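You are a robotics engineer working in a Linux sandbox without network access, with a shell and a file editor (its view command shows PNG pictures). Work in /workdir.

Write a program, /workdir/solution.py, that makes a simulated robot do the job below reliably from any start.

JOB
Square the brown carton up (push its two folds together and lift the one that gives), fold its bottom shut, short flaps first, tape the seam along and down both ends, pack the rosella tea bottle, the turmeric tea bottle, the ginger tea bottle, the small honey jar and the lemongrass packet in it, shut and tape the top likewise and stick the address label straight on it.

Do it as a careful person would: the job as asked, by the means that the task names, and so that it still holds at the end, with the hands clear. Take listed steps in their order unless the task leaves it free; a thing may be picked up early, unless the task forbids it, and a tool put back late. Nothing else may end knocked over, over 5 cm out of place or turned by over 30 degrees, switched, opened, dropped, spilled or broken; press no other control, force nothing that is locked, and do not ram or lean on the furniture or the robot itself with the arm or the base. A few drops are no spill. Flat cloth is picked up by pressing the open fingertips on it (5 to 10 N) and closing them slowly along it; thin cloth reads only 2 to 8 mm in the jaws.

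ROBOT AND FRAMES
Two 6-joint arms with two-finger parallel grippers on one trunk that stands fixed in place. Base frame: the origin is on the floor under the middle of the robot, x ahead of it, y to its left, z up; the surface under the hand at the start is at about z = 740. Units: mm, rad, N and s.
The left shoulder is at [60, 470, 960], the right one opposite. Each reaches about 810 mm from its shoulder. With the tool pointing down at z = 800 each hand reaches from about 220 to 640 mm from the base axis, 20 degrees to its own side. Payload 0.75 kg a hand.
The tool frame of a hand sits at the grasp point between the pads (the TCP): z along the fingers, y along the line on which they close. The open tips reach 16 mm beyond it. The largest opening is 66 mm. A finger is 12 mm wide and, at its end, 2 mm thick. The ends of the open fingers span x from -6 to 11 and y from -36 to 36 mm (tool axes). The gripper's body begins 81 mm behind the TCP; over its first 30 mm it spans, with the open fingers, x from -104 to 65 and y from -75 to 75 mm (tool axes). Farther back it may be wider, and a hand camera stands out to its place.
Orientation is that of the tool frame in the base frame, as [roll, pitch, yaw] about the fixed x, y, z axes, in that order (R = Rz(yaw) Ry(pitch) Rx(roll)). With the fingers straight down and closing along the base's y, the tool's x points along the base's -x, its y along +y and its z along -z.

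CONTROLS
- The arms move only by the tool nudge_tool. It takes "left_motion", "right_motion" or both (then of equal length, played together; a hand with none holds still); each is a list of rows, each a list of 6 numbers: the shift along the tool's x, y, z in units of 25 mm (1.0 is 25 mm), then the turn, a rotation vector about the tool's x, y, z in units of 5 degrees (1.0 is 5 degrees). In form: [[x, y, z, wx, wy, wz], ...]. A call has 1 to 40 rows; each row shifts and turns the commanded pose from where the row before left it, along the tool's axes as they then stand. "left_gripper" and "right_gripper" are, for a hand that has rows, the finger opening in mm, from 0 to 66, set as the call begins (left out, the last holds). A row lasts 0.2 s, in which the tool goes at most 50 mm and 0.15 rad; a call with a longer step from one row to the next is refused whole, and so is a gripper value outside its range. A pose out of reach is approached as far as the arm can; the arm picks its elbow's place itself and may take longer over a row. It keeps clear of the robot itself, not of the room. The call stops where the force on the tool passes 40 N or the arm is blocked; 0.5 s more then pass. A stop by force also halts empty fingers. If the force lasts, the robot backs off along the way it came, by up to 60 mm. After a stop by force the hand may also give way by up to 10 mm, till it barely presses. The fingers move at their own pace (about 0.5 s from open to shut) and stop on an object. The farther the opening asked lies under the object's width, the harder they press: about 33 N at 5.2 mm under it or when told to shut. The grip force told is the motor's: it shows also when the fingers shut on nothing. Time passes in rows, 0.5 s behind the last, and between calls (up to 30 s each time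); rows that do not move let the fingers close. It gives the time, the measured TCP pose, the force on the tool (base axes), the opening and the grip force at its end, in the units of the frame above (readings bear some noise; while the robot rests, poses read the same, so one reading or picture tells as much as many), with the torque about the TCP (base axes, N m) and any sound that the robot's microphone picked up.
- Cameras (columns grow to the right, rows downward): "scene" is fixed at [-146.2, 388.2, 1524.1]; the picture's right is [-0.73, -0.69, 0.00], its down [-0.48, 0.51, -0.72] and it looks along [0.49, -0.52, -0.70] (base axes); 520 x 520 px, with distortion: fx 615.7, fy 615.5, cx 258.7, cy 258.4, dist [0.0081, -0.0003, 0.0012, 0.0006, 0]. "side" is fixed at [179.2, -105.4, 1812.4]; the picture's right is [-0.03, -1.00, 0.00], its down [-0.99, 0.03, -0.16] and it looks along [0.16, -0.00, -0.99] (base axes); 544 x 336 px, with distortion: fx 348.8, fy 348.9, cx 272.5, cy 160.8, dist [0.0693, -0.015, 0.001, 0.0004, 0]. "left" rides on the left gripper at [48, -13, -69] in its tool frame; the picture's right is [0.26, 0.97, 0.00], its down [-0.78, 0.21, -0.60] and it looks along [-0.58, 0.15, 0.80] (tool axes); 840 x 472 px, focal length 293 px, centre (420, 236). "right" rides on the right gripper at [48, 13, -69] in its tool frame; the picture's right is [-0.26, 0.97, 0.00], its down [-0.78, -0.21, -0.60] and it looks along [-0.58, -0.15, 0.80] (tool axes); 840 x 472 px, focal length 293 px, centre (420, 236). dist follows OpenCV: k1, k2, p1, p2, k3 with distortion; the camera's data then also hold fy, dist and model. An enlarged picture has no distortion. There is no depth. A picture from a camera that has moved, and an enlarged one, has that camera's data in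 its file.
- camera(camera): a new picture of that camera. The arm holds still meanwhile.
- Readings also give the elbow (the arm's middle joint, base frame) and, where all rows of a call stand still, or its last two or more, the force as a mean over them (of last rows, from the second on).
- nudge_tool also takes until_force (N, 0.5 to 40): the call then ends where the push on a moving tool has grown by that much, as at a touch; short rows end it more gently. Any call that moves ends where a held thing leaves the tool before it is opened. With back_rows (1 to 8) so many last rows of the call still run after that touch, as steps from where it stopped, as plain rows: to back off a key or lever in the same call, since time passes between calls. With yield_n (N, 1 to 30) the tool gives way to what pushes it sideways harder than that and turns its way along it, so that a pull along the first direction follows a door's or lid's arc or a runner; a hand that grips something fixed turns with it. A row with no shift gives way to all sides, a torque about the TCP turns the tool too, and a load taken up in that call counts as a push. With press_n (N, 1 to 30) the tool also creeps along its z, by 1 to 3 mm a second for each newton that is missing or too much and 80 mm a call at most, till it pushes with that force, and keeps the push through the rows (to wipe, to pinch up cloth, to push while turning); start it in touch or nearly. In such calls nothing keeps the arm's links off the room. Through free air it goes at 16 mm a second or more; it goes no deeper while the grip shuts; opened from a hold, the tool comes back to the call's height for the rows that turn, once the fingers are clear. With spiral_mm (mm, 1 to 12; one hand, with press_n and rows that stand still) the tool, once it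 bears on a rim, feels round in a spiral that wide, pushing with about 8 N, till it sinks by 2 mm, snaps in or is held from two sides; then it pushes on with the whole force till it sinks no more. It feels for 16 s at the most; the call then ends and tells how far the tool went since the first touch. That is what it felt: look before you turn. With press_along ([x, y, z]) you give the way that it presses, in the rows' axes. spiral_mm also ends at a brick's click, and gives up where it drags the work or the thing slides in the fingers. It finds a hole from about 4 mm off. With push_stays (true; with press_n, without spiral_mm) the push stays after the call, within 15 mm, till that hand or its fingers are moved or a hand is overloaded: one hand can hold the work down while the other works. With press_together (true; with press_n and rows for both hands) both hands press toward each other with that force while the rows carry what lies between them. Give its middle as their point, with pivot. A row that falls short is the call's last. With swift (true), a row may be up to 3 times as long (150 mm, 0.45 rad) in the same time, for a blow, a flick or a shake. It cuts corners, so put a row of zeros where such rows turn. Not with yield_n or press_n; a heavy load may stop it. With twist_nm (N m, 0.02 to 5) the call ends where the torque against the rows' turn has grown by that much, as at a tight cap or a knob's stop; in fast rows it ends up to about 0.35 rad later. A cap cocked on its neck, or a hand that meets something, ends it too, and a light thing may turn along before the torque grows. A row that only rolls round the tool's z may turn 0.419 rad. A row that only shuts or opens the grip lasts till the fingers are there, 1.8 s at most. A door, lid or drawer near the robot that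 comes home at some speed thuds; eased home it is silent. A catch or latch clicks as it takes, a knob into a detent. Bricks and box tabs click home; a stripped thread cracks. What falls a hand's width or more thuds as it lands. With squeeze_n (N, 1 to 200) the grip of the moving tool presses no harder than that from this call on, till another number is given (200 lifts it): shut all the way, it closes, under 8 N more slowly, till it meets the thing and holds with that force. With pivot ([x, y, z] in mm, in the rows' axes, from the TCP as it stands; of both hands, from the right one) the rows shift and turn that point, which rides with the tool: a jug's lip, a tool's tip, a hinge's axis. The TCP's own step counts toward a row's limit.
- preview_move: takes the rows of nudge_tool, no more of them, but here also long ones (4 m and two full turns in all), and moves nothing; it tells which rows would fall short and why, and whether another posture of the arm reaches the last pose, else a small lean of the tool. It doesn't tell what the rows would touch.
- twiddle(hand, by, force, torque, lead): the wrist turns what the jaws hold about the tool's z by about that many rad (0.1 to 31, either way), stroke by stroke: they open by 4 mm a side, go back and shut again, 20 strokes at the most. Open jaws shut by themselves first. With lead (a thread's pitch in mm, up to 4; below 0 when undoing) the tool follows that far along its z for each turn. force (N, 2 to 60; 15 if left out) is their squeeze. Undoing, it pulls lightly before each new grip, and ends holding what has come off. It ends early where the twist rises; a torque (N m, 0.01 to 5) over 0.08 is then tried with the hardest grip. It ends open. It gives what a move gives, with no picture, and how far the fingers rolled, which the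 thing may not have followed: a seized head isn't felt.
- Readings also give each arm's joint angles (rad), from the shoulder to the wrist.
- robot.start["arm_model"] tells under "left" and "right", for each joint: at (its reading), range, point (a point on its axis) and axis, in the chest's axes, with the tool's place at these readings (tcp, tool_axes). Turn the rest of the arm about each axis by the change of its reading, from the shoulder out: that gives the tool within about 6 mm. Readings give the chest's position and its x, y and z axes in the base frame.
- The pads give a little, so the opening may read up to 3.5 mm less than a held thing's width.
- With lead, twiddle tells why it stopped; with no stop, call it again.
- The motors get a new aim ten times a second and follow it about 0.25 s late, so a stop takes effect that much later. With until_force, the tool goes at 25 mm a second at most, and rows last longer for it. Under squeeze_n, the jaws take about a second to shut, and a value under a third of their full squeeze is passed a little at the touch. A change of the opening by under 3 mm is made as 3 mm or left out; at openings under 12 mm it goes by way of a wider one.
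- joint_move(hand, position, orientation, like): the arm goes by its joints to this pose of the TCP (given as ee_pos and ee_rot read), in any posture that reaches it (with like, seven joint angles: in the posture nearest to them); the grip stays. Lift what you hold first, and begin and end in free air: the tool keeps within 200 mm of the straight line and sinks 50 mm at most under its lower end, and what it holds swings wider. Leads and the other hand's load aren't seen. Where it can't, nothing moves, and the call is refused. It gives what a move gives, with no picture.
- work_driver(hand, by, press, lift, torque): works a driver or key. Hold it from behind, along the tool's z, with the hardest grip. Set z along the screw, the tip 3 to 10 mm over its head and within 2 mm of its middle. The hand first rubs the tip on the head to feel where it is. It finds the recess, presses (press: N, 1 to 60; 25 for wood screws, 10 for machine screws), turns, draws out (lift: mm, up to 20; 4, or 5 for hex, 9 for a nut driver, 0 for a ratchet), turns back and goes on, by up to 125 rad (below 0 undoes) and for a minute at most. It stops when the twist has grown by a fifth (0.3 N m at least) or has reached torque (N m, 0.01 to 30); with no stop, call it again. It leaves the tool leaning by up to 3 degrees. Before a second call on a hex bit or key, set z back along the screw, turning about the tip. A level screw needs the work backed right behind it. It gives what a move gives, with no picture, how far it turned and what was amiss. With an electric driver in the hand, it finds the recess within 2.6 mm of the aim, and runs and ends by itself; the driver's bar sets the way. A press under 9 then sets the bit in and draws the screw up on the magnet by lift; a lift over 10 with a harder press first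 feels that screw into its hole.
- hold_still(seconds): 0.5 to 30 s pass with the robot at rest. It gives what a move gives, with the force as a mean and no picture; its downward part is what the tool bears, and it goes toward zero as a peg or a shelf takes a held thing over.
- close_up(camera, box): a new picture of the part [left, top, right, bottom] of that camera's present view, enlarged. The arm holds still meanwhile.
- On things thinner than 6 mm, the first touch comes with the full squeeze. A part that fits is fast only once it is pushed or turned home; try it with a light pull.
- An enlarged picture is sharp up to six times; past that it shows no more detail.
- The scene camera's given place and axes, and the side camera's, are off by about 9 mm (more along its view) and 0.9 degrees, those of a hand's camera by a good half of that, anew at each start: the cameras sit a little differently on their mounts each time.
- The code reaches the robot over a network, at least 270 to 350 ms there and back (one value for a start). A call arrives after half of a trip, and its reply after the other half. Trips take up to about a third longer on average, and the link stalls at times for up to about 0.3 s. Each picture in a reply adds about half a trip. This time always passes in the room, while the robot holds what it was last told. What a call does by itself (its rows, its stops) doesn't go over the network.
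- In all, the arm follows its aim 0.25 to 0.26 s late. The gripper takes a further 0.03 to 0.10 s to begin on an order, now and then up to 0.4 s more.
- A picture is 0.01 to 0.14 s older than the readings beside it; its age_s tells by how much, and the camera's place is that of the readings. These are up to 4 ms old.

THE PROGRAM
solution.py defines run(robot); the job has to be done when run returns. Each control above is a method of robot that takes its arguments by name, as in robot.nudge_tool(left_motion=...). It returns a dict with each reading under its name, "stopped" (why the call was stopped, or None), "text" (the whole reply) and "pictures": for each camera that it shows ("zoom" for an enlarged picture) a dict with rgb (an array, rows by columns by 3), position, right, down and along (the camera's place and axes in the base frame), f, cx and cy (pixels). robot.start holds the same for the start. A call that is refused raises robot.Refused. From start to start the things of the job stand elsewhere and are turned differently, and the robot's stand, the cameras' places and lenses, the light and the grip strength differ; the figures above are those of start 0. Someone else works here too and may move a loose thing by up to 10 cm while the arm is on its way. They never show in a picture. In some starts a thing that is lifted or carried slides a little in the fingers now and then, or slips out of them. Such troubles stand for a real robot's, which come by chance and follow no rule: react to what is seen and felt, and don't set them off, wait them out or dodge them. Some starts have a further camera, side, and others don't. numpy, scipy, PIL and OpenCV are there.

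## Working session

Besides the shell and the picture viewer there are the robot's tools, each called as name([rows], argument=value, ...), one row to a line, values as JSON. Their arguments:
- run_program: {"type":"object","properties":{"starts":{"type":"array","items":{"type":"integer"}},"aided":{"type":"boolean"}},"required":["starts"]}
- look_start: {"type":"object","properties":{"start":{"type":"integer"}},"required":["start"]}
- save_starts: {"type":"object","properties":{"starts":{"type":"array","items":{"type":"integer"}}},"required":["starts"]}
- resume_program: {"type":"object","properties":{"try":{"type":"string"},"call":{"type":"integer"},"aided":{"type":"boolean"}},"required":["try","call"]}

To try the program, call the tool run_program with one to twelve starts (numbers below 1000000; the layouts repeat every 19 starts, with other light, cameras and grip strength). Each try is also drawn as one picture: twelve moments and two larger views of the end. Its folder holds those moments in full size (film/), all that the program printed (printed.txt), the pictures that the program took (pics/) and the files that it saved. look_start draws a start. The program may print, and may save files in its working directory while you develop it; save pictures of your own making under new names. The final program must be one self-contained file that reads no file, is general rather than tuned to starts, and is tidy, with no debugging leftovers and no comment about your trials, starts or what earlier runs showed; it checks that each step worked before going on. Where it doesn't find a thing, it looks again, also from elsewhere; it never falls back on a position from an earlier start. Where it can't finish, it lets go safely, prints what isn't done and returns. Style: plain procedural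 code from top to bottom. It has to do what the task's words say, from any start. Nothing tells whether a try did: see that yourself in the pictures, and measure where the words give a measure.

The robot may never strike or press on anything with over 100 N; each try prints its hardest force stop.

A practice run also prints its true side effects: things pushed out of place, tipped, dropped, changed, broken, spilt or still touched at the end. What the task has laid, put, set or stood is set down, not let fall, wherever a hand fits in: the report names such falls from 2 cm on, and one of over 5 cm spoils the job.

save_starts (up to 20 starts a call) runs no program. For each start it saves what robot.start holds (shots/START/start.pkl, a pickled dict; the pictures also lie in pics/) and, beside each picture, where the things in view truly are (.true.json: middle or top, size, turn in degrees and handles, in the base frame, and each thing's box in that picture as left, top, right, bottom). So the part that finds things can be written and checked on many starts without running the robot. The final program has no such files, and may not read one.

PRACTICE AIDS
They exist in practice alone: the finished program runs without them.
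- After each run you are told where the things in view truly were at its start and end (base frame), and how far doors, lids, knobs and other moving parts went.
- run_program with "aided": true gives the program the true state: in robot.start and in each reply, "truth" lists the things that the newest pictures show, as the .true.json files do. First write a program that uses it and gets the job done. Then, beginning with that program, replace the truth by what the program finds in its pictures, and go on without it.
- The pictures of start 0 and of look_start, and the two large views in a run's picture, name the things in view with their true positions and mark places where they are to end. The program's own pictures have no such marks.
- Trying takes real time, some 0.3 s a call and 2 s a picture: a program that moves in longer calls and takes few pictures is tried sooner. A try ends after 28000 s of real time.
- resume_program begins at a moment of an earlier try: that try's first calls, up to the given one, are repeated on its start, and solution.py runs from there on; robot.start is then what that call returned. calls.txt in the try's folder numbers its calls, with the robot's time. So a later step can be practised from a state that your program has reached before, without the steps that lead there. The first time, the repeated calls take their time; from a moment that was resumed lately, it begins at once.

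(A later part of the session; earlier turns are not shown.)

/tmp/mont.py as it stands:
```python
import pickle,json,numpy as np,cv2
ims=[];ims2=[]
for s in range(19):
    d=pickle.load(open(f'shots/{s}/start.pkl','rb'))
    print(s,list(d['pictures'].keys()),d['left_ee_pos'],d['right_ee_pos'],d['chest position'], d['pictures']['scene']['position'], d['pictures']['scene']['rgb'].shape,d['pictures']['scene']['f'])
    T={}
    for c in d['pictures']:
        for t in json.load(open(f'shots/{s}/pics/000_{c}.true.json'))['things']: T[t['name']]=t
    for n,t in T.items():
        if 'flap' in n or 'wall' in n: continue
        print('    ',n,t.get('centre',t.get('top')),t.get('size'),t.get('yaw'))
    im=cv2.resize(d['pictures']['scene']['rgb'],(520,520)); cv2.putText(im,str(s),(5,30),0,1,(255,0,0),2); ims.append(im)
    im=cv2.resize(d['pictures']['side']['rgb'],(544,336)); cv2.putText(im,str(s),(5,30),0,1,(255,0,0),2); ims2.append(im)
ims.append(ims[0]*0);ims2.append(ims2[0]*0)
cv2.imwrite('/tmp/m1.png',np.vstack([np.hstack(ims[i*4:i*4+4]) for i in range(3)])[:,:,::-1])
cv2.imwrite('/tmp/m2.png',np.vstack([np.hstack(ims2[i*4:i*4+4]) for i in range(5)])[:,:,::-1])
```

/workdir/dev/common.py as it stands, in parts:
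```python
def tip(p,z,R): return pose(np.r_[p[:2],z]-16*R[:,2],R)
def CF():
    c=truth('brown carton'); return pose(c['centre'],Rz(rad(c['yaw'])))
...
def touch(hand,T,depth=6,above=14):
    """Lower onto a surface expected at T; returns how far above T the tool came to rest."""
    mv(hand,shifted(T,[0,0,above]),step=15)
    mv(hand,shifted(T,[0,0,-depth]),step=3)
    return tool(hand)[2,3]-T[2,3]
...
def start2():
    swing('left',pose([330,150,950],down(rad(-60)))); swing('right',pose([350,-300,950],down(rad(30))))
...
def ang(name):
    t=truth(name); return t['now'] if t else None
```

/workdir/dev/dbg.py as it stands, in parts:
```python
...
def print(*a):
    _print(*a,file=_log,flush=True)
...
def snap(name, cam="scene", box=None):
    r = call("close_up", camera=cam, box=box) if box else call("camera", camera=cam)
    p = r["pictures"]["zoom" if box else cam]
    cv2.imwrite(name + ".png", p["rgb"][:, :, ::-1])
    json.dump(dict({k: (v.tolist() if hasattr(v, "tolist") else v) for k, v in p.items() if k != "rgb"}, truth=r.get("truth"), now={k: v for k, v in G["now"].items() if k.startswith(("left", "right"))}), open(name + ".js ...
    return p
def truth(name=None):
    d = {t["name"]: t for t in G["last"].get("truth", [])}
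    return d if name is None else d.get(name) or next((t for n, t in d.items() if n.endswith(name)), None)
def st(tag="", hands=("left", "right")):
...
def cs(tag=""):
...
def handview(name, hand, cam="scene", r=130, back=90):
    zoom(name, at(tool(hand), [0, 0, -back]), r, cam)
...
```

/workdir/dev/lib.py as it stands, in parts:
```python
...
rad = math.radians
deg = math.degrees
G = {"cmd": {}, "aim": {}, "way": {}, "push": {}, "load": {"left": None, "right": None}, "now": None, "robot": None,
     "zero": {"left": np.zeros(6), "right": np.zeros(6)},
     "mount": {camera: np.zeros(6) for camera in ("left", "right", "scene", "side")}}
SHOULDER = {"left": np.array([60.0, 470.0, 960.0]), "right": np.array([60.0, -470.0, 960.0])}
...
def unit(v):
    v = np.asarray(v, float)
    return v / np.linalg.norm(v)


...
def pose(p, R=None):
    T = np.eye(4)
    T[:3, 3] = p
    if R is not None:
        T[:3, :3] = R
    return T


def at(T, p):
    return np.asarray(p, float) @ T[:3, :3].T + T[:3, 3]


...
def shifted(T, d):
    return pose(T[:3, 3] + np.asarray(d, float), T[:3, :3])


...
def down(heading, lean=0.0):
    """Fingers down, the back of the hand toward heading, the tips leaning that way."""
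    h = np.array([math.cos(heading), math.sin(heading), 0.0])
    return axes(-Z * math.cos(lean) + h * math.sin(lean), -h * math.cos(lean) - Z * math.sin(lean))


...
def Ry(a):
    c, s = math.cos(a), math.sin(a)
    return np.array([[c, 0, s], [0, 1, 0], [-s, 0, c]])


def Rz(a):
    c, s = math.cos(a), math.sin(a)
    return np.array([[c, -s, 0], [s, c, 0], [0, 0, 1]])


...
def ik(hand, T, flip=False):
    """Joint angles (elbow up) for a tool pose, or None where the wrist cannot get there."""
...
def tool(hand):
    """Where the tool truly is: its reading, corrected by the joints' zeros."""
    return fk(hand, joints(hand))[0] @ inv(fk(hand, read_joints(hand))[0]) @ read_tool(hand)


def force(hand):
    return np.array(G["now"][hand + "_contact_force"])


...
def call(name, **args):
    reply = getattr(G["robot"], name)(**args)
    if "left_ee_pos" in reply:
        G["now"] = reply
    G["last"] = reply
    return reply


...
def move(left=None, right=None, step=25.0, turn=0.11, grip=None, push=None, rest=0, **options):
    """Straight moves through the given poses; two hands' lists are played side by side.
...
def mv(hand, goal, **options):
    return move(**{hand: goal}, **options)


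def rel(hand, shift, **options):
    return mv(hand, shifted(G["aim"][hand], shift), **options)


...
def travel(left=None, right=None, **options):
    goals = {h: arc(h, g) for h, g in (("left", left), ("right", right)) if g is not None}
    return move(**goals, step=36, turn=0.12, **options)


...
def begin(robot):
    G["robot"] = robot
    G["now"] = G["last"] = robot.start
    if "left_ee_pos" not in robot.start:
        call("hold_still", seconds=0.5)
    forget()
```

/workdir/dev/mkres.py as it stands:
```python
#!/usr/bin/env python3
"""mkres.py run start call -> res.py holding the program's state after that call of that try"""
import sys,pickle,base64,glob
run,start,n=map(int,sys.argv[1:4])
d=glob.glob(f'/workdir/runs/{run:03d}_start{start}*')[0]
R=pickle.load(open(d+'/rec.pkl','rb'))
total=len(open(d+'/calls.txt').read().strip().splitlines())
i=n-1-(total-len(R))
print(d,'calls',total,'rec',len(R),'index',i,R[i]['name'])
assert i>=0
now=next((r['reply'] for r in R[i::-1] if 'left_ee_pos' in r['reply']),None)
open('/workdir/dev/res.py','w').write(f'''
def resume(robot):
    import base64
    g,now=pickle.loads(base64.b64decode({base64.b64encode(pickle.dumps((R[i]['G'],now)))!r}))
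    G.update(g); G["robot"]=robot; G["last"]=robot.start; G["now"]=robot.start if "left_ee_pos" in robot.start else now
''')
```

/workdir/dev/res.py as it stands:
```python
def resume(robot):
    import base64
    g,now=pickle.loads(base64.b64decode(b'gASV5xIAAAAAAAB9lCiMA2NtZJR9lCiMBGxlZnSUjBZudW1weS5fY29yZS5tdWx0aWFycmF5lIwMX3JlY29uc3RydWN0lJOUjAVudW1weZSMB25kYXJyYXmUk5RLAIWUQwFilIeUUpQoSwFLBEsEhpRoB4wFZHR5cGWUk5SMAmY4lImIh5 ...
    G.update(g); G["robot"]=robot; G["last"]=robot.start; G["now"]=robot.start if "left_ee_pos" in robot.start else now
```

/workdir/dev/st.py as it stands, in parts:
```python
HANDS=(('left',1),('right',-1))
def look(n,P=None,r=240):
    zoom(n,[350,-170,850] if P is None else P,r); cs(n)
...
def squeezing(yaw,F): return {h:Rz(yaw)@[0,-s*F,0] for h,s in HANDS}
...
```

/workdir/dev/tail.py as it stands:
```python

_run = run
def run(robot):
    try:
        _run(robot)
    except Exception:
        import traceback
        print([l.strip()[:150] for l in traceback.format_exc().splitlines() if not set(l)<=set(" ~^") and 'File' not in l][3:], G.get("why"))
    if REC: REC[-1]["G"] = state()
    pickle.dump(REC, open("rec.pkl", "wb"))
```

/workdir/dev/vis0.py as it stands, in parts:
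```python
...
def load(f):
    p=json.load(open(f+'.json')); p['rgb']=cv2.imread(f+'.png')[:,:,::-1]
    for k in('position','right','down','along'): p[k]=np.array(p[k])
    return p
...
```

View /tmp/a.png

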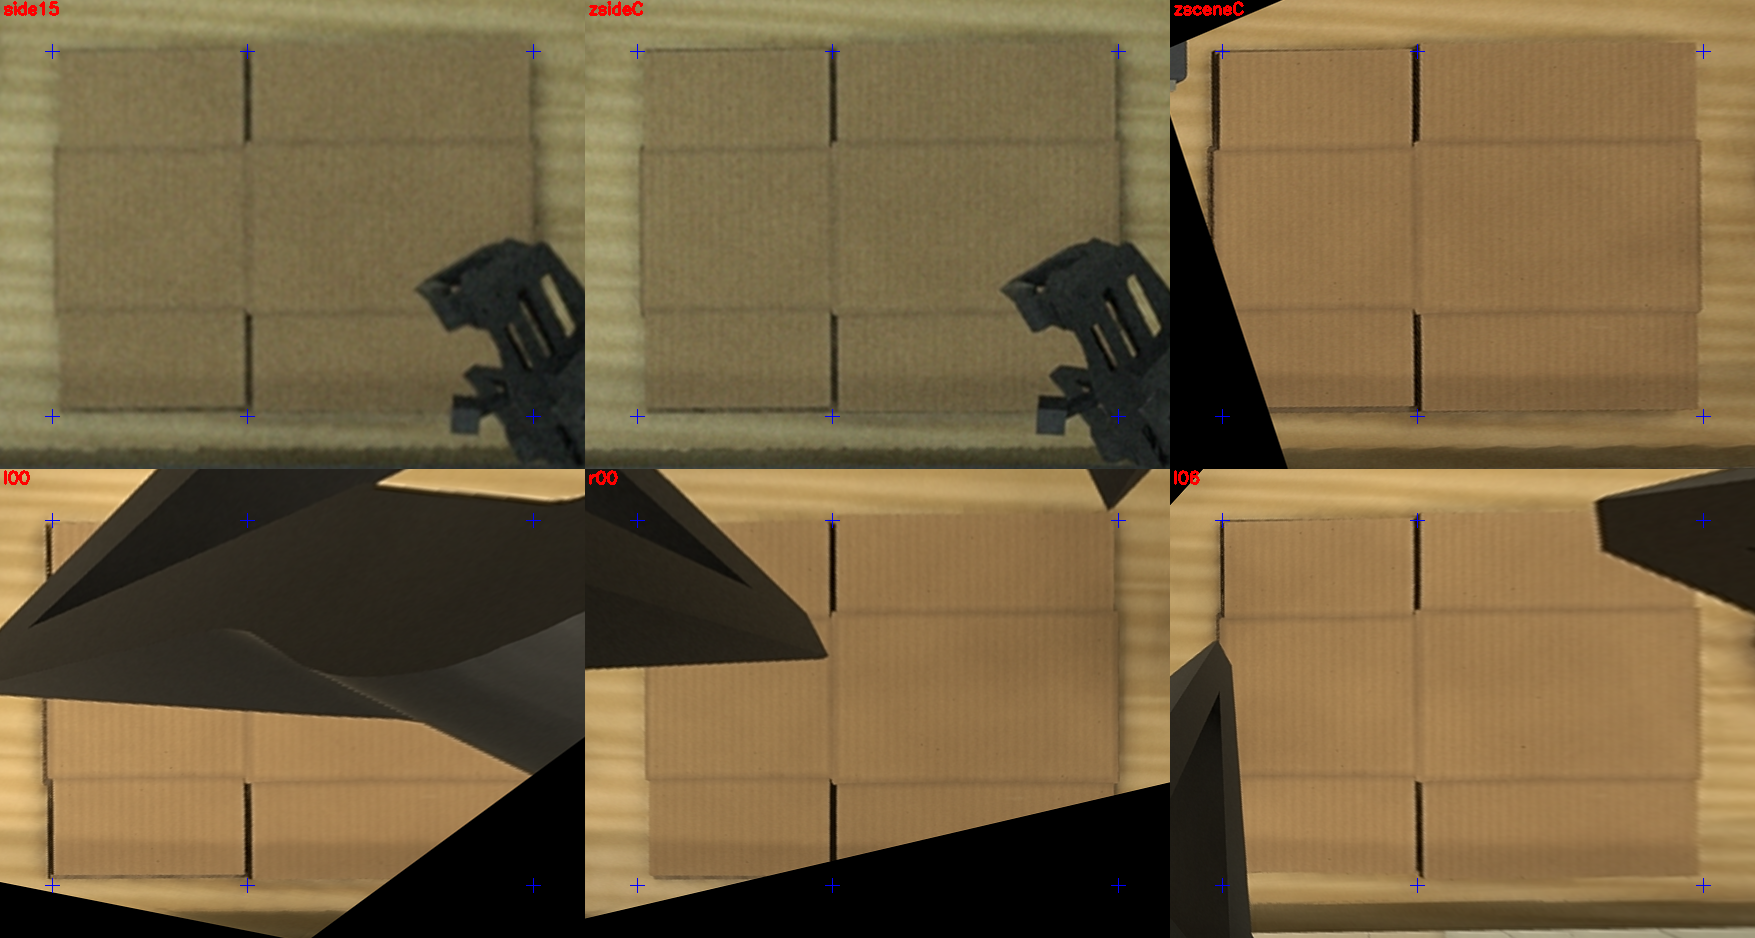

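```bash
cd /workdir/dev; cat > mkcal.py <<'EOF'
import pickle,glob,re,numpy as np
FR={14:(4,-0.5,0.85,363,-115),0:(-1.8,8.8,0.83,400,0)}
try: FR.update(pickle.load(open('/workdir/dev/frames.pkl','rb')))
except FileNotFoundError: pass
out={}
for f in glob.glob('/workdir/dev/cal[0-9]*.pkl'):
    s=int(re.findall(r'\d+',f)[-1])%19; z,m=pickle.load(open(f,'rb'))
    out[s]=({k:v.round(5).tolist() for k,v in z.items()},{k:v.round(5).tolist() for k,v in m.items()},FR.get(s,(0,0,0,0,0)))
open('/workdir/dev/cals.py','w').write('CAL='+repr(out)+'''
def cached(layout):
    z,m,(dx,dy,yaw,cx,cy)=CAL[layout]
    G["zero"]={k:np.array(v) for k,v in z.items()}; G["mount"]={k:np.array(v) for k,v in m.items()}
    G["frame"]=pose([cx+dx,cy+dy,0],Rz(rad(yaw)))@pose([-cx,-cy,0])
    for h in SHOULDER: G["aim"][h]=tool(h)
''')
EOF
python3 mkcal.py
python3 - <<'EOF'
s=open('/workdir/dev/dbg.py').read()
s=s.replace('''    d = {t["name"]: t for t in G["last"].get("truth", [])}
''','''    d = {t["name"]: dict(t) for t in G["last"].get("truth", [])}
    F = G.get("frame", np.eye(4))
    for t in d.values():
        for k in ("centre", "top"):
            if t.get(k) is not None and np.ndim(t[k]) == 1: t[k] = at(F, t[k]).round(1)
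        if t.get("yaw") is not None: t["yaw"] = round(t["yaw"] + deg(math.atan2(F[1, 0], F[0, 0])), 1)
''')
s=s.replace('''truth=r.get("truth"), now''','''camera=cam, truth=r.get("truth"), now''')
open('/workdir/dev/dbg.py','w').write(s)
EOF
cat > build.sh <<'EOF'
#!/bin/sh
# usage: build.sh exp.py  -> solution.py
cd /workdir/dev; cat lib.py cam.py dbg.py cals.py "$@" tail.py > ../solution.py; python3 -m py_compile ../solution.py
EOF
cat > t3.py <<'EOF'
from off import *
for yc in (-200,-100,0):
  for inc in (25,35):
    for up in (1,-1):
      for h,s in (('left',1),('right',-1)):
        out=[]
        for sk in (-60,-45,-20,0,20,45,60):
            R=Ry(rad(sk))@down(-s*math.pi/2,math.pi/2-rad(inc))
            if up<0: R=R@Rz(math.pi)
            q=ik(h,pose(np.array([350,yc+s*113,850])-16*R[:,2],R))
            out.append('x' if q is None else '%.1f/%.1f/%.1f'%tuple(q[3:]))
        print(yc,inc,'mountup' if up>0 else 'camup  ',h[0],*out)
EOF
python3 t3.py
```

```text
-200 25 mountup l 2.9/0.8/2.2 2.7/0.6/2.6 2.2/0.5/-2.9 1.9/0.6/-2.3 1.7/0.8/-1.8 1.6/1.0/-1.3 1.6/1.1/-1.1
-200 25 mountup r 1.8/1.3/2.1 1.7/1.2/2.5 1.4/1.2/3.1 1.3/1.2/-2.7 1.1/1.3/-2.3 1.1/1.5/-1.9 1.0/1.6/-1.6
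-200 25 camup   l 2.9/0.8/-1.0 2.7/0.6/-0.6 2.2/0.5/0.3 1.9/0.6/0.9 1.7/0.8/1.4 1.6/1.0/1.8 1.6/1.1/2.0
-200 25 camup   r 1.8/1.3/-1.0 1.7/1.2/-0.7 1.4/1.2/-0.0 1.3/1.2/0.4 1.1/1.3/0.9 1.1/1.5/1.3 1.0/1.6/1.5
-200 35 mountup l -3.0/0.6/1.9 3.1/0.4/2.3 2.0/0.3/-2.6 1.4/0.5/-1.8 1.3/0.8/-1.4 1.3/1.1/-1.1 1.4/1.2/-0.9
-200 35 mountup r 2.0/1.3/2.0 1.8/1.1/2.5 1.4/1.0/-3.1 1.2/1.1/-2.5 1.0/1.3/-2.1 0.9/1.5/-1.7 0.9/1.6/-1.5
-200 35 camup   l -3.0/0.6/-1.2 3.1/0.4/-0.8 2.0/0.3/0.6 1.4/0.5/1.3 1.3/0.8/1.7 1.3/1.1/2.1 1.4/1.2/2.2
-200 35 camup   r 2.0/1.3/-1.1 1.8/1.1/-0.7 1.4/1.0/0.1 1.2/1.1/0.6 1.0/1.3/1.0 0.9/1.5/1.4 0.9/1.6/1.6
-100 25 mountup l 2.8/1.0/2.2 2.6/0.8/2.5 2.2/0.7/-3.0 1.9/0.8/-2.5 1.7/0.9/-2.0 1.6/1.1/-1.6 1.6/1.3/-1.3
-100 25 mountup r 2.2/1.3/2.1 2.1/1.2/2.5 1.8/1.1/3.1 1.6/1.1/-2.7 1.4/1.2/-2.2 1.3/1.4/-1.8 1.3/1.5/-1.6
-100 25 camup   l 2.8/1.0/-1.0 2.6/0.8/-0.6 2.2/0.7/0.1 1.9/0.8/0.7 1.7/0.9/1.1 1.6/1.1/1.6 1.6/1.3/1.8
-100 25 camup   r 2.2/1.3/-1.0 2.1/1.2/-0.7 1.8/1.1/-0.0 1.6/1.1/0.5 1.4/1.2/0.9 1.3/1.4/1.3 1.3/1.5/1.6
-100 35 mountup l 3.1/0.8/2.0 2.9/0.6/2.4 2.1/0.5/-2.9 1.6/0.6/-2.2 1.4/0.9/-1.7 1.4/1.2/-1.3 1.4/1.3/-1.1
-100 35 mountup r 2.5/1.2/2.1 2.3/1.0/2.5 1.8/0.8/-3.0 1.4/0.9/-2.5 1.2/1.1/-2.0 1.1/1.4/-1.6 1.1/1.5/-1.4
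-100 35 camup   l 3.1/0.8/-1.1 2.9/0.6/-0.7 2.1/0.5/0.3 1.6/0.6/1.0 1.4/0.9/1.4 1.4/1.2/1.8 1.4/1.3/2.0
-100 35 camup   r 2.5/1.2/-1.1 2.3/1.0/-0.7 1.8/0.8/0.1 1.4/0.9/0.7 1.2/1.1/1.1 1.1/1.4/1.5 1.1/1.5/1.7
0 25 mountup l 2.6/1.2/2.2 2.4/1.0/2.5 2.1/0.9/-3.1 1.8/0.9/-2.6 1.6/1.1/-2.1 1.5/1.3/-1.7 1.5/1.4/-1.5
0 25 mountup r 2.6/1.2/2.2 2.4/1.0/2.5 2.1/0.9/-3.1 1.8/0.9/-2.6 1.6/1.1/-2.1 1.5/1.3/-1.7 1.5/1.4/-1.5
0 25 camup   l 2.6/1.2/-1.0 2.4/1.0/-0.6 2.1/0.9/0.0 1.8/0.9/0.6 1.6/1.1/1.0 1.5/1.3/1.4 1.5/1.4/1.7
0 25 camup   r 2.6/1.2/-1.0 2.4/1.0/-0.6 2.1/0.9/0.0 1.8/0.9/0.6 1.6/1.1/1.0 1.5/1.3/1.4 1.5/1.4/1.7
0 35 mountup l 2.9/1.0/2.1 2.7/0.8/2.4 2.0/0.7/-3.0 1.6/0.8/-2.3 1.4/1.0/-1.9 1.3/1.3/-1.5 1.3/1.4/-1.3
0 35 mountup r 2.9/1.0/2.1 2.7/0.8/2.4 2.0/0.7/-3.0 1.6/0.8/-2.3 1.4/1.0/-1.9 1.3/1.3/-1.5 1.3/1.4/-1.3
0 35 camup   l 2.9/1.0/-1.1 2.7/0.8/-0.7 2.0/0.7/0.2 1.6/0.8/0.8 1.4/1.0/1.2 1.3/1.3/1.6 1.3/1.4/1.8
0 35 camup   r 2.9/1.0/-1.1 2.7/0.8/-0.7 2.0/0.7/0.2 1.6/0.8/0.8 1.4/1.0/1.2 1.3/1.3/1.6 1.3/1.4/1.8
```

```bash
cd /workdir/dev; ./mkres.py 27 14 31; cat > e15.py <<'EOF'
def clamp(c,yaw,phi,inc,off,half,skew):
    B=Rz(yaw)@Ry(phi); out={}
    for h,s in HANDS:
        R=B@Ry(skew)@down(-s*math.pi/2,math.pi/2-inc)
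        out[h]=pose(c+B@(np.array(off)+[0,s*half,0])-R@[-6,0,16],R)
    return out
def run(robot):
    resume(robot); cached(14); call('hold_still',seconds=0.5); st('start'); cs()
    t=truth('brown carton'); yaw=rad(t['yaw']+90); th=rad(ang('left wall') or 90)
    off=np.array([-10,0,20.]); inc=rad(32); F=6; sk=0
    c=np.array(t['centre'])+Rz(yaw)@[0,-95*math.cos(th),75]
    a=clamp(c,yaw,0,inc,off,140,sk)
    travel(**{h:shifted(T,[0,0,110]) for h,T in a.items()},grip=66)
    move(**a); move(**clamp(c,yaw,0,inc,off,116,sk),step=8); st('near'); cs()
    handview('h1','left',r=160,back=20)
    move(**clamp(c,yaw,0,inc,off,111,sk),step=2); st('touch'); cs()
    move(**clamp(c,yaw,0,inc,off,111,sk),push=squeezing(yaw,F),rest=4); st('clamp'); look('z1')
    move(**clamp(c+[0,0,50],yaw,0,inc,off,111,sk),push=squeezing(yaw,F),step=10); st('lift'); look('z1b')
    goal=[350,-170]
    top=np.array([goal[0],goal[1],925.])
    path=[clamp(c+[0,0,50]+(top-c-[0,0,50])*min(1,k/6),yaw*(1-k/9),rad(10*k),inc,off,111,sk) for k in range(1,10)]
    for a,b in((0,4),(4,9)):
        move(**{h:[p[h] for p in path[a:b]] for h,s in HANDS},push=squeezing(0,F),step=15,turn=0.09); st('turned'); look(f'z2{b}')
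    e=np.array([goal[0],goal[1],879.])
    move(**clamp(e,0,rad(90),inc,off,111,sk),push=squeezing(0,F),step=8); st('down'); cs()
    move(**clamp(e,0,rad(90),inc,off,140,sk),step=8); look('z3'); print(truth('brown carton'),truth('inside'))
EOF
./build.sh common.py sq.py st.py res.py e15.py && ./dry.py 27 14 31
```

```text
/workdir/runs/027_start14 calls 51 rec 51 index 30 close_up
dry: calls 11 time 81 | last: {'name': 'brown carton', 'centre': array([ 369.3, -203.5,  742. ]), 'size': [220.0, 131.0, 4.0], 'yaw': -93.2, 'tilt': 0, 'foot_top_z': [740.0, 743.0]} {'name': 'brown carton inside', 'top': array([ 309.2, -199.4,  818. ]), 'size': [208.0, 138.0], 'yaw': -93.2}
```

resume_program(try="027_start14", call=31, aided=true)

```text
start 14: the program ran to its end; ended at 85 s after 18 calls; force stops 0; side effects: order carton left is still touched; picture: runs/034_start14/film.png
truly, at the start (base frame, mm): brown carton middle [363.0, -75.0, 742.0], turned -90.0 degrees; rosella tea bottle middle [421.0, 278.0, 795.0], turned 113.0 degrees; brown carton inside top [303.0, -75.0, 818.0], turned -90.0 degrees; turmeric tea bottle middle [247.0, 180.0, 795.0], turned -92.0 degrees; ginger tea bottle middle [251.0, 255.0, 795.0], turned -106.0 degrees; small honey jar middle [316.0, 140.0, 772.0], turned 88.0 degrees; lemongrass packet middle [334.0, 259.0, 770.0], turned 87.0 degrees; address label middle [478.0, 175.0, 815.0], turned -90.0 degrees; brown carton left wall middle [363.0, -40.0, 748.0], turned to 2.0 degrees (shut 90.0, open 0.0); brown carton left bottom flap middle [263.0, -40.0, 748.0], turned to 0.0 degrees (shut 90.0, open 0.0); brown carton front bottom flap middle [259.0, -75.0, 742.0], turned to 0.0 degrees (shut 90.0,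 open 0.0); brown carton left top flap middle [463.0, -40.0, 748.0], turned to 0.0 degrees (shut 90.0, open 0.0); brown carton front top flap middle [467.0, -75.0, 742.0], turned to 0.0 degrees (shut 90.0, open 0.0); brown carton back wall middle [363.0, -225.0, 751.0], turned to 178.0 degrees (shut 90.0, open 0.0); brown carton back bottom flap middle [259.0, -225.0, 751.0], turned to 0.0 degrees (shut 90.0, open 0.0); brown carton back top flap middle [467.0, -225.0, 751.0], turned to 0.0 degrees (shut 90.0, open 0.0)
truly, at the end (base frame, mm): brown carton middle [362.0, -69.0, 742.0], turned -88.0 degrees; rosella tea bottle middle [421.0, 278.0, 795.0], turned 113.0 degrees; brown carton inside top [302.0, -71.0, 818.0], turned -88.0 degrees; turmeric tea bottle middle [247.0, 180.0, 795.0], turned -92.0 degrees; ginger tea bottle middle [251.0, 255.0, 795.0], turned -106.0 degrees; small honey jar middle [316.0, 140.0, 772.0], turned 88.0 degrees; lemongrass packet middle [334.0, 259.0, 770.0], turned 87.0 degrees; address label middle [478.0, 175.0, 815.0], turned -90.0 degrees; brown carton left wall middle [360.0, 2.0, 808.0], turned to 57.7 degrees (shut 90.0, open 0.0); brown carton left top flap middle [460.0, 5.0, 808.0], turned to 0.0 degrees (shut 90.0, open 0.0); brown carton right wall middle [366.0, -221.0, 806.0], turned to 57.7 degrees (shut 90.0, open 0.0); brown carton left bottom flap middle [260.0, -1.0, 808.0], turned to 0.0 degrees (shut 90.0, open 0.0); brown carton back wall middle [364.0, -149.0, 872.0], turned to 122.3 degrees (shut 90.0, open 0.0); brown carton right bottom flap middle [266.0, -224.0, 806.0], turned to -0.0 degrees (shut 90.0, open 0.0); brown carton right top flap middle [466.0, -218.0, 806.0], turned to -0.0 degrees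 (shut 90.0, open 0.0); brown carton back top flap middle [468.0, -146.0, 872.0], turned to 0.1 degrees (shut 90.0, open 0.0)
truly, parts that move: brown carton left wall turns from 90 (shut) to 0 (open) degrees: 2 at the start, 2 to 84.9 on the way, 57.7 at the end; brown carton left bottom flap turns from 90 (shut) to 0 (open) degrees: 0 at the start, 0 to 0 on the way, 0 at the end; brown carton front bottom flap turns from 90 (shut) to 0 (open) degrees: 0 at the start, 0 to 0 on the way, 0 at the end; brown carton left top flap turns from 90 (shut) to 0 (open) degrees: 0 at the start, 0 to 0 on the way, 0 at the end; brown carton front top flap turns from 90 (shut) to 0 (open) degrees: 0 at the start, 0 to 0 on the way, 0 at the end; brown carton back wall turns from 90 (shut) to 0 (open) degrees: 178 at the start, 95.1 to 178 on the way, 122.3 at the end; brown carton back bottom flap turns from 90 (shut) to 0 (open) degrees: 0 at the start, 0 to 0.1 on the way, 0.1 at the end; brown carton back top flap turns from 90 (shut) to 0 (open) degrees: 0 at the start, 0 to 0.1 on the way, 0.1 at the end
```

```bash
cd /workdir/dev; ./log; ./mont.py -c 3 -w 500 h1 z1 z1b
```

```text
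## /workdir/runs/034_start14
start t=61 |l [387 2 827] e=[0. 0. 0.] F=[6 -7 -5] g=0 |r [364 -361 933] e=[0. 0. 0.] F=[1 0 -5] g=0
 C=[369 -203 742] -93.2/0 bt=0.1 lw=84.9 rw=84.9
near t=67 |l [364 -78 840] e=[-1.8 0.5 -0.5] F=[-4 8 4] g=66 |r [351 -345 841] e=[-0.7 -0.9 0.3] F=[4 -2 -6] g=66
 C=[369 -203 742] -93.2/0 lw=84.9 rw=84.9
touch t=70 |l [365 -84 838] e=[-1.3 0.2 -1.9] F=[-6 8 3] g=66 |r [351 -340 841] e=[-0.7 -0.8 0.1] F=[4 -1 -4] g=66
 C=[369 -203 742] -93.2/0 lw=84.8 rw=84.8
clamp t=71 |l [365 -85 839] e=[-1.4 -1.3 -1.3] F=[-2 9 2] g=66 |r [351 -339 840] e=[-0.9 -0.3 -0.1] F=[0 -5 -4] g=66
z1 C=[369 -202 749] -93.2/4 lw=79.9 rw=79.9
lift t=74 |l [354 -91 896] e=[-11.9 -6.8 5.5] F=[2 -1 -5] g=66 |r [349 -334 889] e=[-3.2 4.5 -1.7] F=[0 -1 -6] g=66
z1b C=[371 -181 757] -92.2/8 bb=0.1 bt=0.1 lw=68.4 rw=68.4
turned t=77 |l [353 -66 931] e=[-14.1 -9. 0.6] F=[-8 8 1] g=66 |r [355 -303 930] e=[-4.9 8.4 -0.4] F=[-5 1 1] g=66
z24 C=[368 -145 742] -86.2/0 bb=0.1 bt=0.1 lw=73 rw=73
turned t=80 |l [359 -51 934] e=[-14.3 -9. -1.1] F=[-9 8 3] g=66 |r [371 -290 939] e=[-2.5 7.6 4.1] F=[-5 -1 10] g=65
z29 C=[368 -145 742] -86.2/0 bb=0.1 bt=0.1 lw=73.1 rw=73.1
down t=83 |l [360 -50 889] e=[-13.6 -8.1 0.2] F=[-9 8 4] g=66 |r [369 -290 889] e=[-4.7 7.6 -0.1] F=[-5 -1 4] g=66
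 C=[365 -71 756] -87.2/7 bb=0.1 bt=0.1 lw=45.4 rw=45.4
z3 C=[365 -69 742] -87.2/0 bt=0.1 lw=57.7 rw=57.7
{'name': 'brown carton', 'centre': array([365.3, -69.5, 742.]), 'size': [220.0, 131.0, 4.0], 'yaw': -87.2, 'tilt': 0, 'foot_top_z': [740.0, 743.0]} {'name': 'brown carton inside', 'top': array([305.4, -72.4, 818.]), 'size': [208.0, 138.0], 'yaw': -87.2}
['/workdir/runs/034_start14'] 3
```

View /tmp/a.png

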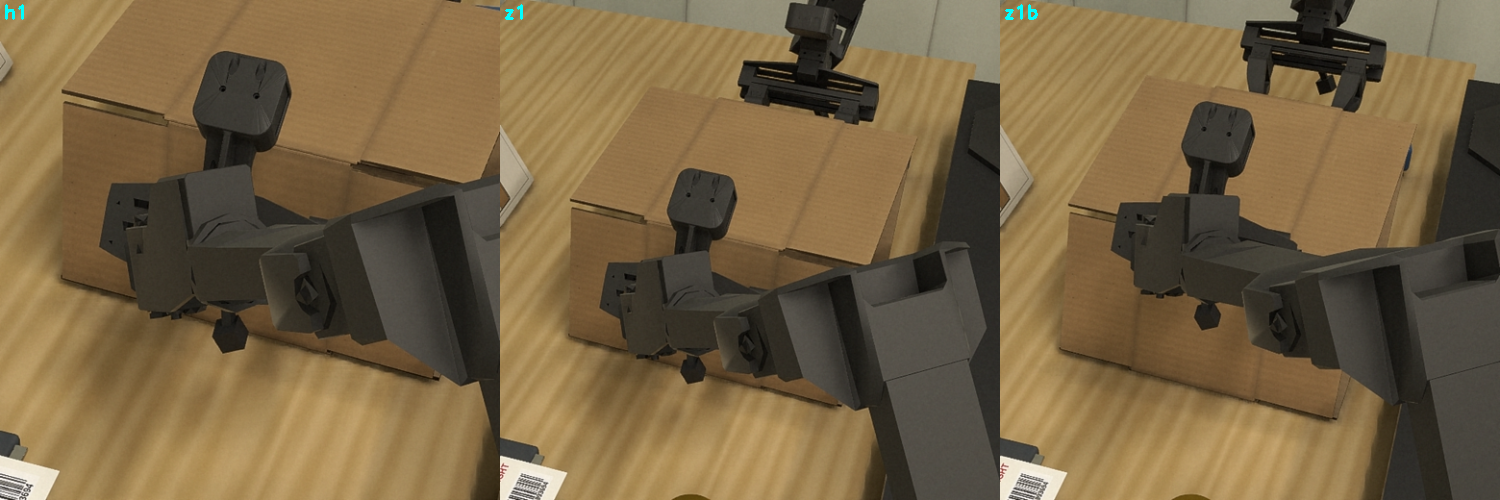

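```bash
cd /workdir/dev; python3 - <<'EOF'
import pickle
R=pickle.load(open('/workdir/runs/034_start14/rec.pkl','rb'))
for i,r in enumerate(R):
    p=r['reply']; d={t['name'][13:]:t for t in p.get('truth',[]) if 'carton' in t['name']}
    print(i,r['name'],p.get('time_s'),p.get('left_ee_pos'),p.get('right_ee_pos'),{k:(d[k].get('centre') or d[k].get('top'),d[k].get('now',d[k].get('tilt'))) for k in ('','left wall','right wall','back wall') if k in d})
EOF
```

```text
0 hold_still 61.1 [364.2, -4.2, 819.9] [359.3, -361.1, 933.7] {'': ([364.0, -203.0, 742.0], 0), 'left wall': ([372.0, -98.0, 819.0], 84.9), 'right wall': ([355.0, -321.0, 818.0], 84.9), 'back wall': ([363.0, -216.0, 895.0], 95.1)}
1 nudge_tool 63.4 [348.5, -57.8, 939.9] [344.3, -367.0, 951.9] {'': ([364.0, -203.0, 742.0], 0), 'left wall': ([372.0, -98.0, 819.0], 84.9), 'right wall': ([355.0, -321.0, 818.0], 84.9), 'back wall': ([363.0, -216.0, 895.0], 95.1)}
2 nudge_tool 65.4 [343.6, -58.5, 829.5] [348.5, -366.8, 845.6] {'': ([364.0, -203.0, 742.0], 0), 'left wall': ([372.0, -98.0, 819.0], 84.9), 'right wall': ([355.0, -321.0, 818.0], 84.9), 'back wall': ([363.0, -216.0, 895.0], 95.1)}
3 nudge_tool 67.1 [340.3, -83.1, 830.5] [348.3, -342.7, 844.6] {'': ([364.0, -203.0, 742.0], 0), 'left wall': ([372.0, -98.0, 819.0], 84.9), 'right wall': ([355.0, -321.0, 818.0], 84.9), 'back wall': ([363.0, -216.0, 895.0], 95.1)}
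4 camera None None None {'': ([364.0, -203.0, 742.0], 0), 'left wall': ([372.0, -98.0, 819.0], 84.9), 'right wall': ([355.0, -321.0, 818.0], 84.9), 'back wall': ([363.0, -216.0, 895.0], 95.1)}
5 close_up None None None {'': ([364.0, -203.0, 742.0], 0), 'left wall': ([372.0, -98.0, 819.0], 84.9), 'right wall': ([355.0, -321.0, 818.0], 84.9), 'back wall': ([363.0, -216.0, 895.0], 95.1)}
6 nudge_tool 69.6 [340.6, -88.3, 828.9] [348.5, -337.6, 844.4] {'': ([364.0, -203.0, 742.0], 0), 'left wall': ([371.0, -98.0, 819.0], 84.8), 'right wall': ([355.0, -321.0, 818.0], 84.8), 'back wall': ([363.0, -216.0, 895.0], 95.2)}
7 nudge_tool 71.4 [340.4, -89.9, 829.6] [348.3, -337.1, 844.2] {'': ([364.0, -203.0, 745.0], 1), 'left wall': ([370.0, -99.0, 818.0], 82.6), 'right wall': ([356.0, -322.0, 824.0], 82.6), 'back wall': ([363.0, -218.0, 897.0], 97.4)}
8 close_up None None None {'': ([364.0, -202.0, 749.0], 4), 'left wall': ([370.0, -99.0, 818.0], 79.9), 'right wall': ([356.0, -322.0, 832.0], 79.9), 'back wall': ([363.0, -219.0, 902.0], 100.1)}
9 nudge_tool 74.0 [331.7, -94.8, 885.6] [345.3, -332.6, 892.1] {'': ([366.0, -183.0, 758.0], 9), 'left wall': ([371.0, -89.0, 817.0], 68.3), 'right wall': ([360.0, -310.0, 850.0], 68.3), 'back wall': ([364.0, -216.0, 908.0], 111.7)}
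10 close_up None None None {'': ([366.0, -181.0, 757.0], 8), 'left wall': ([371.0, -87.0, 817.0], 68.4), 'right wall': ([360.0, -309.0, 846.0], 68.4), 'back wall': ([365.0, -216.0, 906.0], 111.6)}
11 nudge_tool 77.1 [332.2, -67.0, 915.3] [351.0, -303.6, 933.2] {'': ([364.0, -145.0, 742.0], 0), 'left wall': ([360.0, -55.0, 816.0], 73.0), 'right wall': ([371.0, -278.0, 815.0], 73.0), 'back wall': ([366.0, -189.0, 889.0], 107.0)}
12 close_up None None None {'': ([364.0, -145.0, 742.0], 0), 'left wall': ([360.0, -55.0, 816.0], 73.0), 'right wall': ([371.0, -278.0, 815.0], 73.0), 'back wall': ([366.0, -189.0, 889.0], 107.0)}
13 nudge_tool 80.5 [332.5, -54.9, 917.2] [368.3, -292.0, 943.4] {'': ([364.0, -145.0, 742.0], 0), 'left wall': ([360.0, -55.0, 816.0], 73.2), 'right wall': ([370.0, -278.0, 815.0], 73.2), 'back wall': ([366.0, -188.0, 889.0], 106.8)}
14 close_up None None None {'': ([364.0, -145.0, 742.0], 0), 'left wall': ([360.0, -55.0, 816.0], 73.1), 'right wall': ([370.0, -278.0, 815.0], 73.1), 'back wall': ([366.0, -188.0, 889.0], 106.9)}
15 nudge_tool 83.1 [332.2, -53.3, 873.3] [366.5, -291.8, 893.5] {'': ([362.0, -71.0, 756.0], 7), 'left wall': ([360.0, -20.0, 820.0], 45.4), 'right wall': ([366.0, -240.0, 788.0], 45.4), 'back wall': ([365.0, -189.0, 852.0], 134.6)}
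16 nudge_tool 84.8 [347.7, -16.5, 874.5] [369.9, -328.1, 892.7] {'': ([362.0, -69.0, 742.0], 0), 'left wall': ([360.0, 2.0, 808.0], 57.5), 'right wall': ([366.0, -221.0, 806.0], 57.5), 'back wall': ([364.0, -150.0, 872.0], 122.5)}
17 close_up None None None {'': ([362.0, -69.0, 742.0], 0), 'left wall': ([360.0, 2.0, 808.0], 57.7), 'right wall': ([366.0, -221.0, 806.0], 57.7), 'back wall': ([364.0, -149.0, 872.0], 122.3)}
```

```bash
cd /workdir/dev; cat > e16.py <<'EOF'
def run(robot):
    begin(robot); cached(14); start2(); C=CF()
    T=tip(at(C,[-30,0,0]),753,down(rad(-90))); travel(left=shifted(T,[0,0,60]),grip=66); d=touch('left',T,3); print('left touch',d)
    mv('left',shifted(T,[0,0,d]),push=[0,0,-20],rest=3); st('pin')
    for lean,g in ((0,66),(32,66),(-25,66),(32,0)):
        R=down(rad(0),rad(lean)); T=pose(at(C,[170,20,11])-R@[-6*np.sign(lean),0,16],R)
        travel(right=shifted(T,[0,0,40]),grip=g); d=touch('right',T,3); print('lean',lean,'touch',d)
        T=shifted(T,[0,0,d]); mv('right',T,push=[0,0,-10],rest=3); st('press',['right'])
        u=unit(np.cross(Z,T[:3,3]-SHOULDER['right']))
        for k in (10,20,30,40):
            mv('right',shifted(T,-u*k),push=[0,0,-10],step=4); p=tool('right')[:3,3]-T[:3,3]; print('  ',k,'moved',round(-p@u,1),'F',force('right')@u,force('right')[2],truth('brown carton')['centre'])
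        rel('right',[0,0,30])
EOF
./build.sh common.py e16.py && ./dry.py 14
```

```text
dry: calls 4 time 11 | last: ['mv(hand,shifted(T,[0,0,-depth]),step=3)', 'return move(**{hand: goal}, **options)', 'raise Trouble(f"the {h} hand cannot reach {np.round(poses[h][-1][:3, 3])}")', '<run_path>.Trouble: the left hand cannot reach [366. -46. 766.]'] (1, [1.04, 1.2, 0.48, -0.0, 1.47, -0.54], [1.04, 1.2, 0.48, -0.0, 1.46, -0.54])
```

run_program(starts=[14], aided=true)

```text
start 14: the program ran to its end; ended at 10 s after 4 calls; force stops 0; side effects: none; picture: runs/035_start14/film.png
truly, at the start (base frame, mm): brown carton middle [363.0, -75.0, 742.0], turned -90.0 degrees; rosella tea bottle middle [421.0, 278.0, 795.0], turned 113.0 degrees; brown carton inside top [303.0, -75.0, 818.0], turned -90.0 degrees; turmeric tea bottle middle [247.0, 180.0, 795.0], turned -92.0 degrees; ginger tea bottle middle [251.0, 255.0, 795.0], turned -106.0 degrees; small honey jar middle [316.0, 140.0, 772.0], turned 88.0 degrees; lemongrass packet middle [334.0, 259.0, 770.0], turned 87.0 degrees; address label middle [478.0, 175.0, 815.0], turned -90.0 degrees; brown carton left wall middle [363.0, -40.0, 748.0], turned to 2.0 degrees (shut 90.0, open 0.0); brown carton left bottom flap middle [263.0, -40.0, 748.0], turned to 0.0 degrees (shut 90.0, open 0.0); brown carton front bottom flap middle [259.0, -75.0, 742.0], turned to 0.0 degrees (shut 90.0, open 0.0); brown carton left top flap middle [463.0, -40.0, 748.0], turned to 0.0 degrees (shut 90.0, open 0.0); brown carton front top flap middle [467.0, -75.0, 742.0], turned to 0.0 degrees (shut 90.0, open 0.0); brown carton back wall middle [363.0, -225.0, 751.0], turned to 178.0 degrees (shut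 90.0, open 0.0); brown carton back bottom flap middle [259.0, -225.0, 751.0], turned to 0.0 degrees (shut 90.0, open 0.0); brown carton back top flap middle [467.0, -225.0, 751.0], turned to 0.0 degrees (shut 90.0, open 0.0)
truly, at the end (base frame, mm): brown carton middle [363.0, -75.0, 742.0], turned -90.0 degrees; rosella tea bottle middle [421.0, 278.0, 795.0], turned 113.0 degrees; brown carton inside top [303.0, -75.0, 818.0], turned -90.0 degrees; turmeric tea bottle middle [247.0, 180.0, 795.0], turned -92.0 degrees; ginger tea bottle middle [251.0, 255.0, 795.0], turned -106.0 degrees; small honey jar middle [316.0, 140.0, 772.0], turned 88.0 degrees; lemongrass packet middle [334.0, 259.0, 770.0], turned 87.0 degrees; address label middle [478.0, 175.0, 815.0], turned -90.0 degrees; brown carton left wall middle [363.0, -40.0, 748.0], turned to 2.0 degrees (shut 90.0, open 0.0); brown carton left bottom flap middle [263.0, -40.0, 748.0], turned to 0.0 degrees (shut 90.0, open 0.0); brown carton left top flap middle [463.0, -40.0, 748.0], turned to 0.0 degrees (shut 90.0, open 0.0); brown carton front bottom flap middle [259.0, -75.0, 742.0], turned to 0.0 degrees (shut 90.0, open 0.0); brown carton front top flap middle [467.0, -75.0, 742.0], turned to 0.0 degrees (shut 90.0, open 0.0); brown carton back wall middle [363.0, -225.0, 751.0], turned to 178.0 degrees (shut 90.0, open 0.0); brown carton back bottom flap middle [259.0, -225.0, 751.0], turned to 0.0 degrees (shut 90.0, open 0.0); brown carton back top flap middle [467.0, -225.0, 751.0], turned to 0.0 degrees (shut 90.0, open 0.0)
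truly, parts that move: brown carton left wall turns from 90 (shut) to 0 (open) degrees: 2 at the start, 2 to 2 on the way, 2 at the end; brown carton left bottom flap turns from 90 (shut) to 0 (open) degrees: 0 at the start, 0 to 0 on the way, 0 at the end; brown carton front bottom flap turns from 90 (shut) to 0 (open) degrees: 0 at the start, 0 to 0 on the way, 0 at the end; brown carton left top flap turns from 90 (shut) to 0 (open) degrees: 0 at the start, 0 to 0 on the way, 0 at the end; brown carton front top flap turns from 90 (shut) to 0 (open) degrees: 0 at the start, 0 to 0 on the way, 0 at the end; brown carton back wall turns from 90 (shut) to 0 (open) degrees: 178 at the start, 178 to 178 on the way, 178 at the end; brown carton back bottom flap turns from 90 (shut) to 0 (open) degrees: 0 at the start, 0 to 0 on the way, 0 at the end; brown carton back top flap turns from 90 (shut) to 0 (open) degrees: 0 at the start, 0 to 0 on the way, 0 at the end
```

```bash
cd /workdir/dev; ./log
```

```text
## /workdir/runs/035_start14
['mv(hand,shifted(T,[0,0,-depth]),step=3)', 'return move(**{hand: goal}, **options)', 'raise Trouble(f"the {h} hand cannot reach {np.round(poses[h][-1][:3, 3])}")', '<run_path>.Trouble: the left hand cannot reach [366. -46. 766.]'] (1, [1.04, 1.2, 0.48, -0.0, 1.47, -0.54], [1.04, 1.2, 0.48, -0.0, 1.46, -0.54])
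```

```bash
cd /workdir/dev; sed -i 's/T=tip(at(C,\[-30,0,0\]),753,down(rad(-90)))/T=tip(at(C,[-30,0,0]),755,down(rad(-60),rad(25)))/' e16.py; ./build.sh common.py e16.py && ./dry.py 14
```

```text
dry: calls 42 time 82 | last:    40 moved 39.6 F -0.14011345891102475 0.1 [366.4 -75.5 742. ]
```

run_program(starts=[14], aided=true)

```text
start 14: the program ran to its end; ended at 76 s after 42 calls; force stops 0; side effects: order carton left is still touched; picture: runs/036_start14/film.png
truly, at the start (base frame, mm): brown carton middle [363.0, -75.0, 742.0], turned -90.0 degrees; rosella tea bottle middle [421.0, 278.0, 795.0], turned 113.0 degrees; brown carton inside top [303.0, -75.0, 818.0], turned -90.0 degrees; turmeric tea bottle middle [247.0, 180.0, 795.0], turned -92.0 degrees; ginger tea bottle middle [251.0, 255.0, 795.0], turned -106.0 degrees; small honey jar middle [316.0, 140.0, 772.0], turned 88.0 degrees; lemongrass packet middle [334.0, 259.0, 770.0], turned 87.0 degrees; address label middle [478.0, 175.0, 815.0], turned -90.0 degrees; brown carton left wall middle [363.0, -40.0, 748.0], turned to 2.0 degrees (shut 90.0, open 0.0); brown carton left bottom flap middle [263.0, -40.0, 748.0], turned to 0.0 degrees (shut 90.0, open 0.0); brown carton front bottom flap middle [259.0, -75.0, 742.0], turned to 0.0 degrees (shut 90.0, open 0.0); brown carton left top flap middle [463.0, -40.0, 748.0], turned to 0.0 degrees (shut 90.0, open 0.0); brown carton front top flap middle [467.0, -75.0, 742.0], turned to 0.0 degrees (shut 90.0, open 0.0); brown carton back wall middle [363.0, -225.0, 751.0], turned to 178.0 degrees (shut 90.0, open 0.0); brown carton back bottom flap middle [259.0, -225.0, 751.0], turned to 0.0 degrees (shut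 90.0, open 0.0); brown carton back top flap middle [467.0, -225.0, 751.0], turned to 0.0 degrees (shut 90.0, open 0.0)
truly, at the end (base frame, mm): brown carton middle [364.0, -74.0, 742.0], turned -87.0 degrees; rosella tea bottle middle [421.0, 278.0, 795.0], turned 113.0 degrees; brown carton inside top [305.0, -77.0, 818.0], turned -87.0 degrees; turmeric tea bottle middle [247.0, 180.0, 795.0], turned -92.0 degrees; ginger tea bottle middle [251.0, 255.0, 795.0], turned -106.0 degrees; small honey jar middle [316.0, 140.0, 772.0], turned 88.0 degrees; lemongrass packet middle [334.0, 259.0, 770.0], turned 87.0 degrees; address label middle [478.0, 175.0, 815.0], turned -90.0 degrees; brown carton left wall middle [363.0, -39.0, 748.0], turned to 2.0 degrees (shut 90.0, open 0.0); brown carton back wall middle [371.0, -224.0, 751.0], turned to 178.0 degrees (shut 90.0, open 0.0); brown carton left bottom flap middle [263.0, -44.0, 748.0], turned to 0.0 degrees (shut 90.0, open 0.0); brown carton front bottom flap middle [261.0, -79.0, 742.0], turned to 0.0 degrees (shut 90.0, open 0.0); brown carton left top flap middle [463.0, -35.0, 748.0], turned to 0.0 degrees (shut 90.0, open 0.0); brown carton back top flap middle [475.0, -219.0, 751.0], turned to 0.0 degrees (shut 90.0, open 0.0); brown carton front top flap middle [468.0, -70.0, 742.0], turned to 0.0 degrees (shut 90.0, open 0.0); brown carton back bottom flap middle [267.0, -229.0, 751.0], turned to 0.0 degrees (shut 90.0, open 0.0)
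truly, parts that move: brown carton left wall turns from 90 (shut) to 0 (open) degrees: 2 at the start, 2 to 2 on the way, 2 at the end; brown carton left bottom flap turns from 90 (shut) to 0 (open) degrees: 0 at the start, 0 to 0 on the way, 0 at the end; brown carton front bottom flap turns from 90 (shut) to 0 (open) degrees: 0 at the start, 0 to 0 on the way, 0 at the end; brown carton left top flap turns from 90 (shut) to 0 (open) degrees: 0 at the start, 0 to 0 on the way, 0 at the end; brown carton front top flap turns from 90 (shut) to 0 (open) degrees: 0 at the start, 0 to 0 on the way, 0 at the end; brown carton back wall turns from 90 (shut) to 0 (open) degrees: 178 at the start, 178 to 178 on the way, 178 at the end; brown carton back bottom flap turns from 90 (shut) to 0 (open) degrees: 0 at the start, 0 to 0 on the way, 0 at the end; brown carton back top flap turns from 90 (shut) to 0 (open) degrees: 0 at the start, 0 to 0 on the way, 0 at the end
```

```bash
cd /workdir/dev; ./log
```

```text
## /workdir/runs/036_start14
left touch -1.9993720593029138
pin t=12 |l [361 -39 767] e=[-2.1 0.7 -0.6] F=[5 -8 16] g=66 |r [349 -300 950] e=[-0.5 -0.2 -0.2] F=[4 4 -1] g=66
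lean 0 touch -0.7718210737911022
press t=19 |r [388 -244 768] e=[-0.3 0.8 -0.] F=[6 5 5] g=66
 10 moved -0.8 F 5.01928117464635 5.9 [366.4 -75.5 742.]
 20 moved 2.1 F 6.723042314097501 10.1 [366.4 -75.5 742.]
 30 moved 5.9 F 10.158288166205033 18.3 [366.4 -75.5 742.]
 40 moved 6.8 F 14.162915996267621 19.9 [365.4 -76.5 742.]
lean 32 touch 6.670905649433962
press t=35 |r [375 -246 771] e=[-0.7 -0.3 0.8] F=[4 2 3] g=66
 10 moved -0.3 F 6.510122808955938 8.3 [366.4 -75.5 742.]
 20 moved 0.0 F 9.379238750905065 11.8 [366.4 -75.5 742.]
 30 moved 11.8 F 8.103733684883332 6.5 [366.4 -75.5 742.]
 40 moved 21.8 F 8.091107387522129 8.7 [366.4 -75.5 742.]
lean -25 touch 2.542113291558394
press t=52 |r [400 -246 768] e=[-1.1 -1. 0.1] F=[-2 1 5] g=66
 10 moved 0.3 F 4.21166693548376 17.8 [366.4 -75.5 742.]
 20 moved 0.4 F 8.374994326526235 19.2 [366.4 -75.5 742.]
 30 moved 0.4 F 11.11716656508705 18.2 [366.4 -75.5 742.]
 40 moved 3.4 F 12.584114360090837 18.3 [366.4 -75.5 742.]
lean 32 touch 6.492058382760092
press t=68 |r [374 -243 771] e=[-1.1 2.5 0.9] F=[3 3 5] g=0
 10 moved -2.4 F 6.0481455501073755 5.8 [367.4 -74.5 742.]
 20 moved -1.4 F 9.206947454622139 8.3 [367.4 -74.5 742.]
 30 moved 9.3 F 8.825119420496199 7.3 [367.4 -74.5 742.]
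 40 moved 21.5 F 8.419305692694898 4.5 [367.4 -74.5 742.]
```

```bash
cd /workdir/dev; python3 - <<'EOF'
s=open('e15.py').read()
s=s[:s.index("    handview('h1'")]+'''    for k,(half,f) in enumerate(((113,0),(111,0),(109,0),(107,0))):
        move(**clamp(c,yaw,0,inc,off,half,sk),step=1); st(half); cs(); snap(f'l{k}','left'); snap(f'r{k}','right'); cs()
'''
open('e17.py','w').write(s)
EOF
./build.sh common.py sq.py st.py res.py e17.py && ./dry.py 27 14 31
```

```text
dry: calls 8 time 72 | last:  C=[ 369 -203  742] -93.2/0 bb=0.1 bt=0.1 lw=84.9 rw=84.9
```

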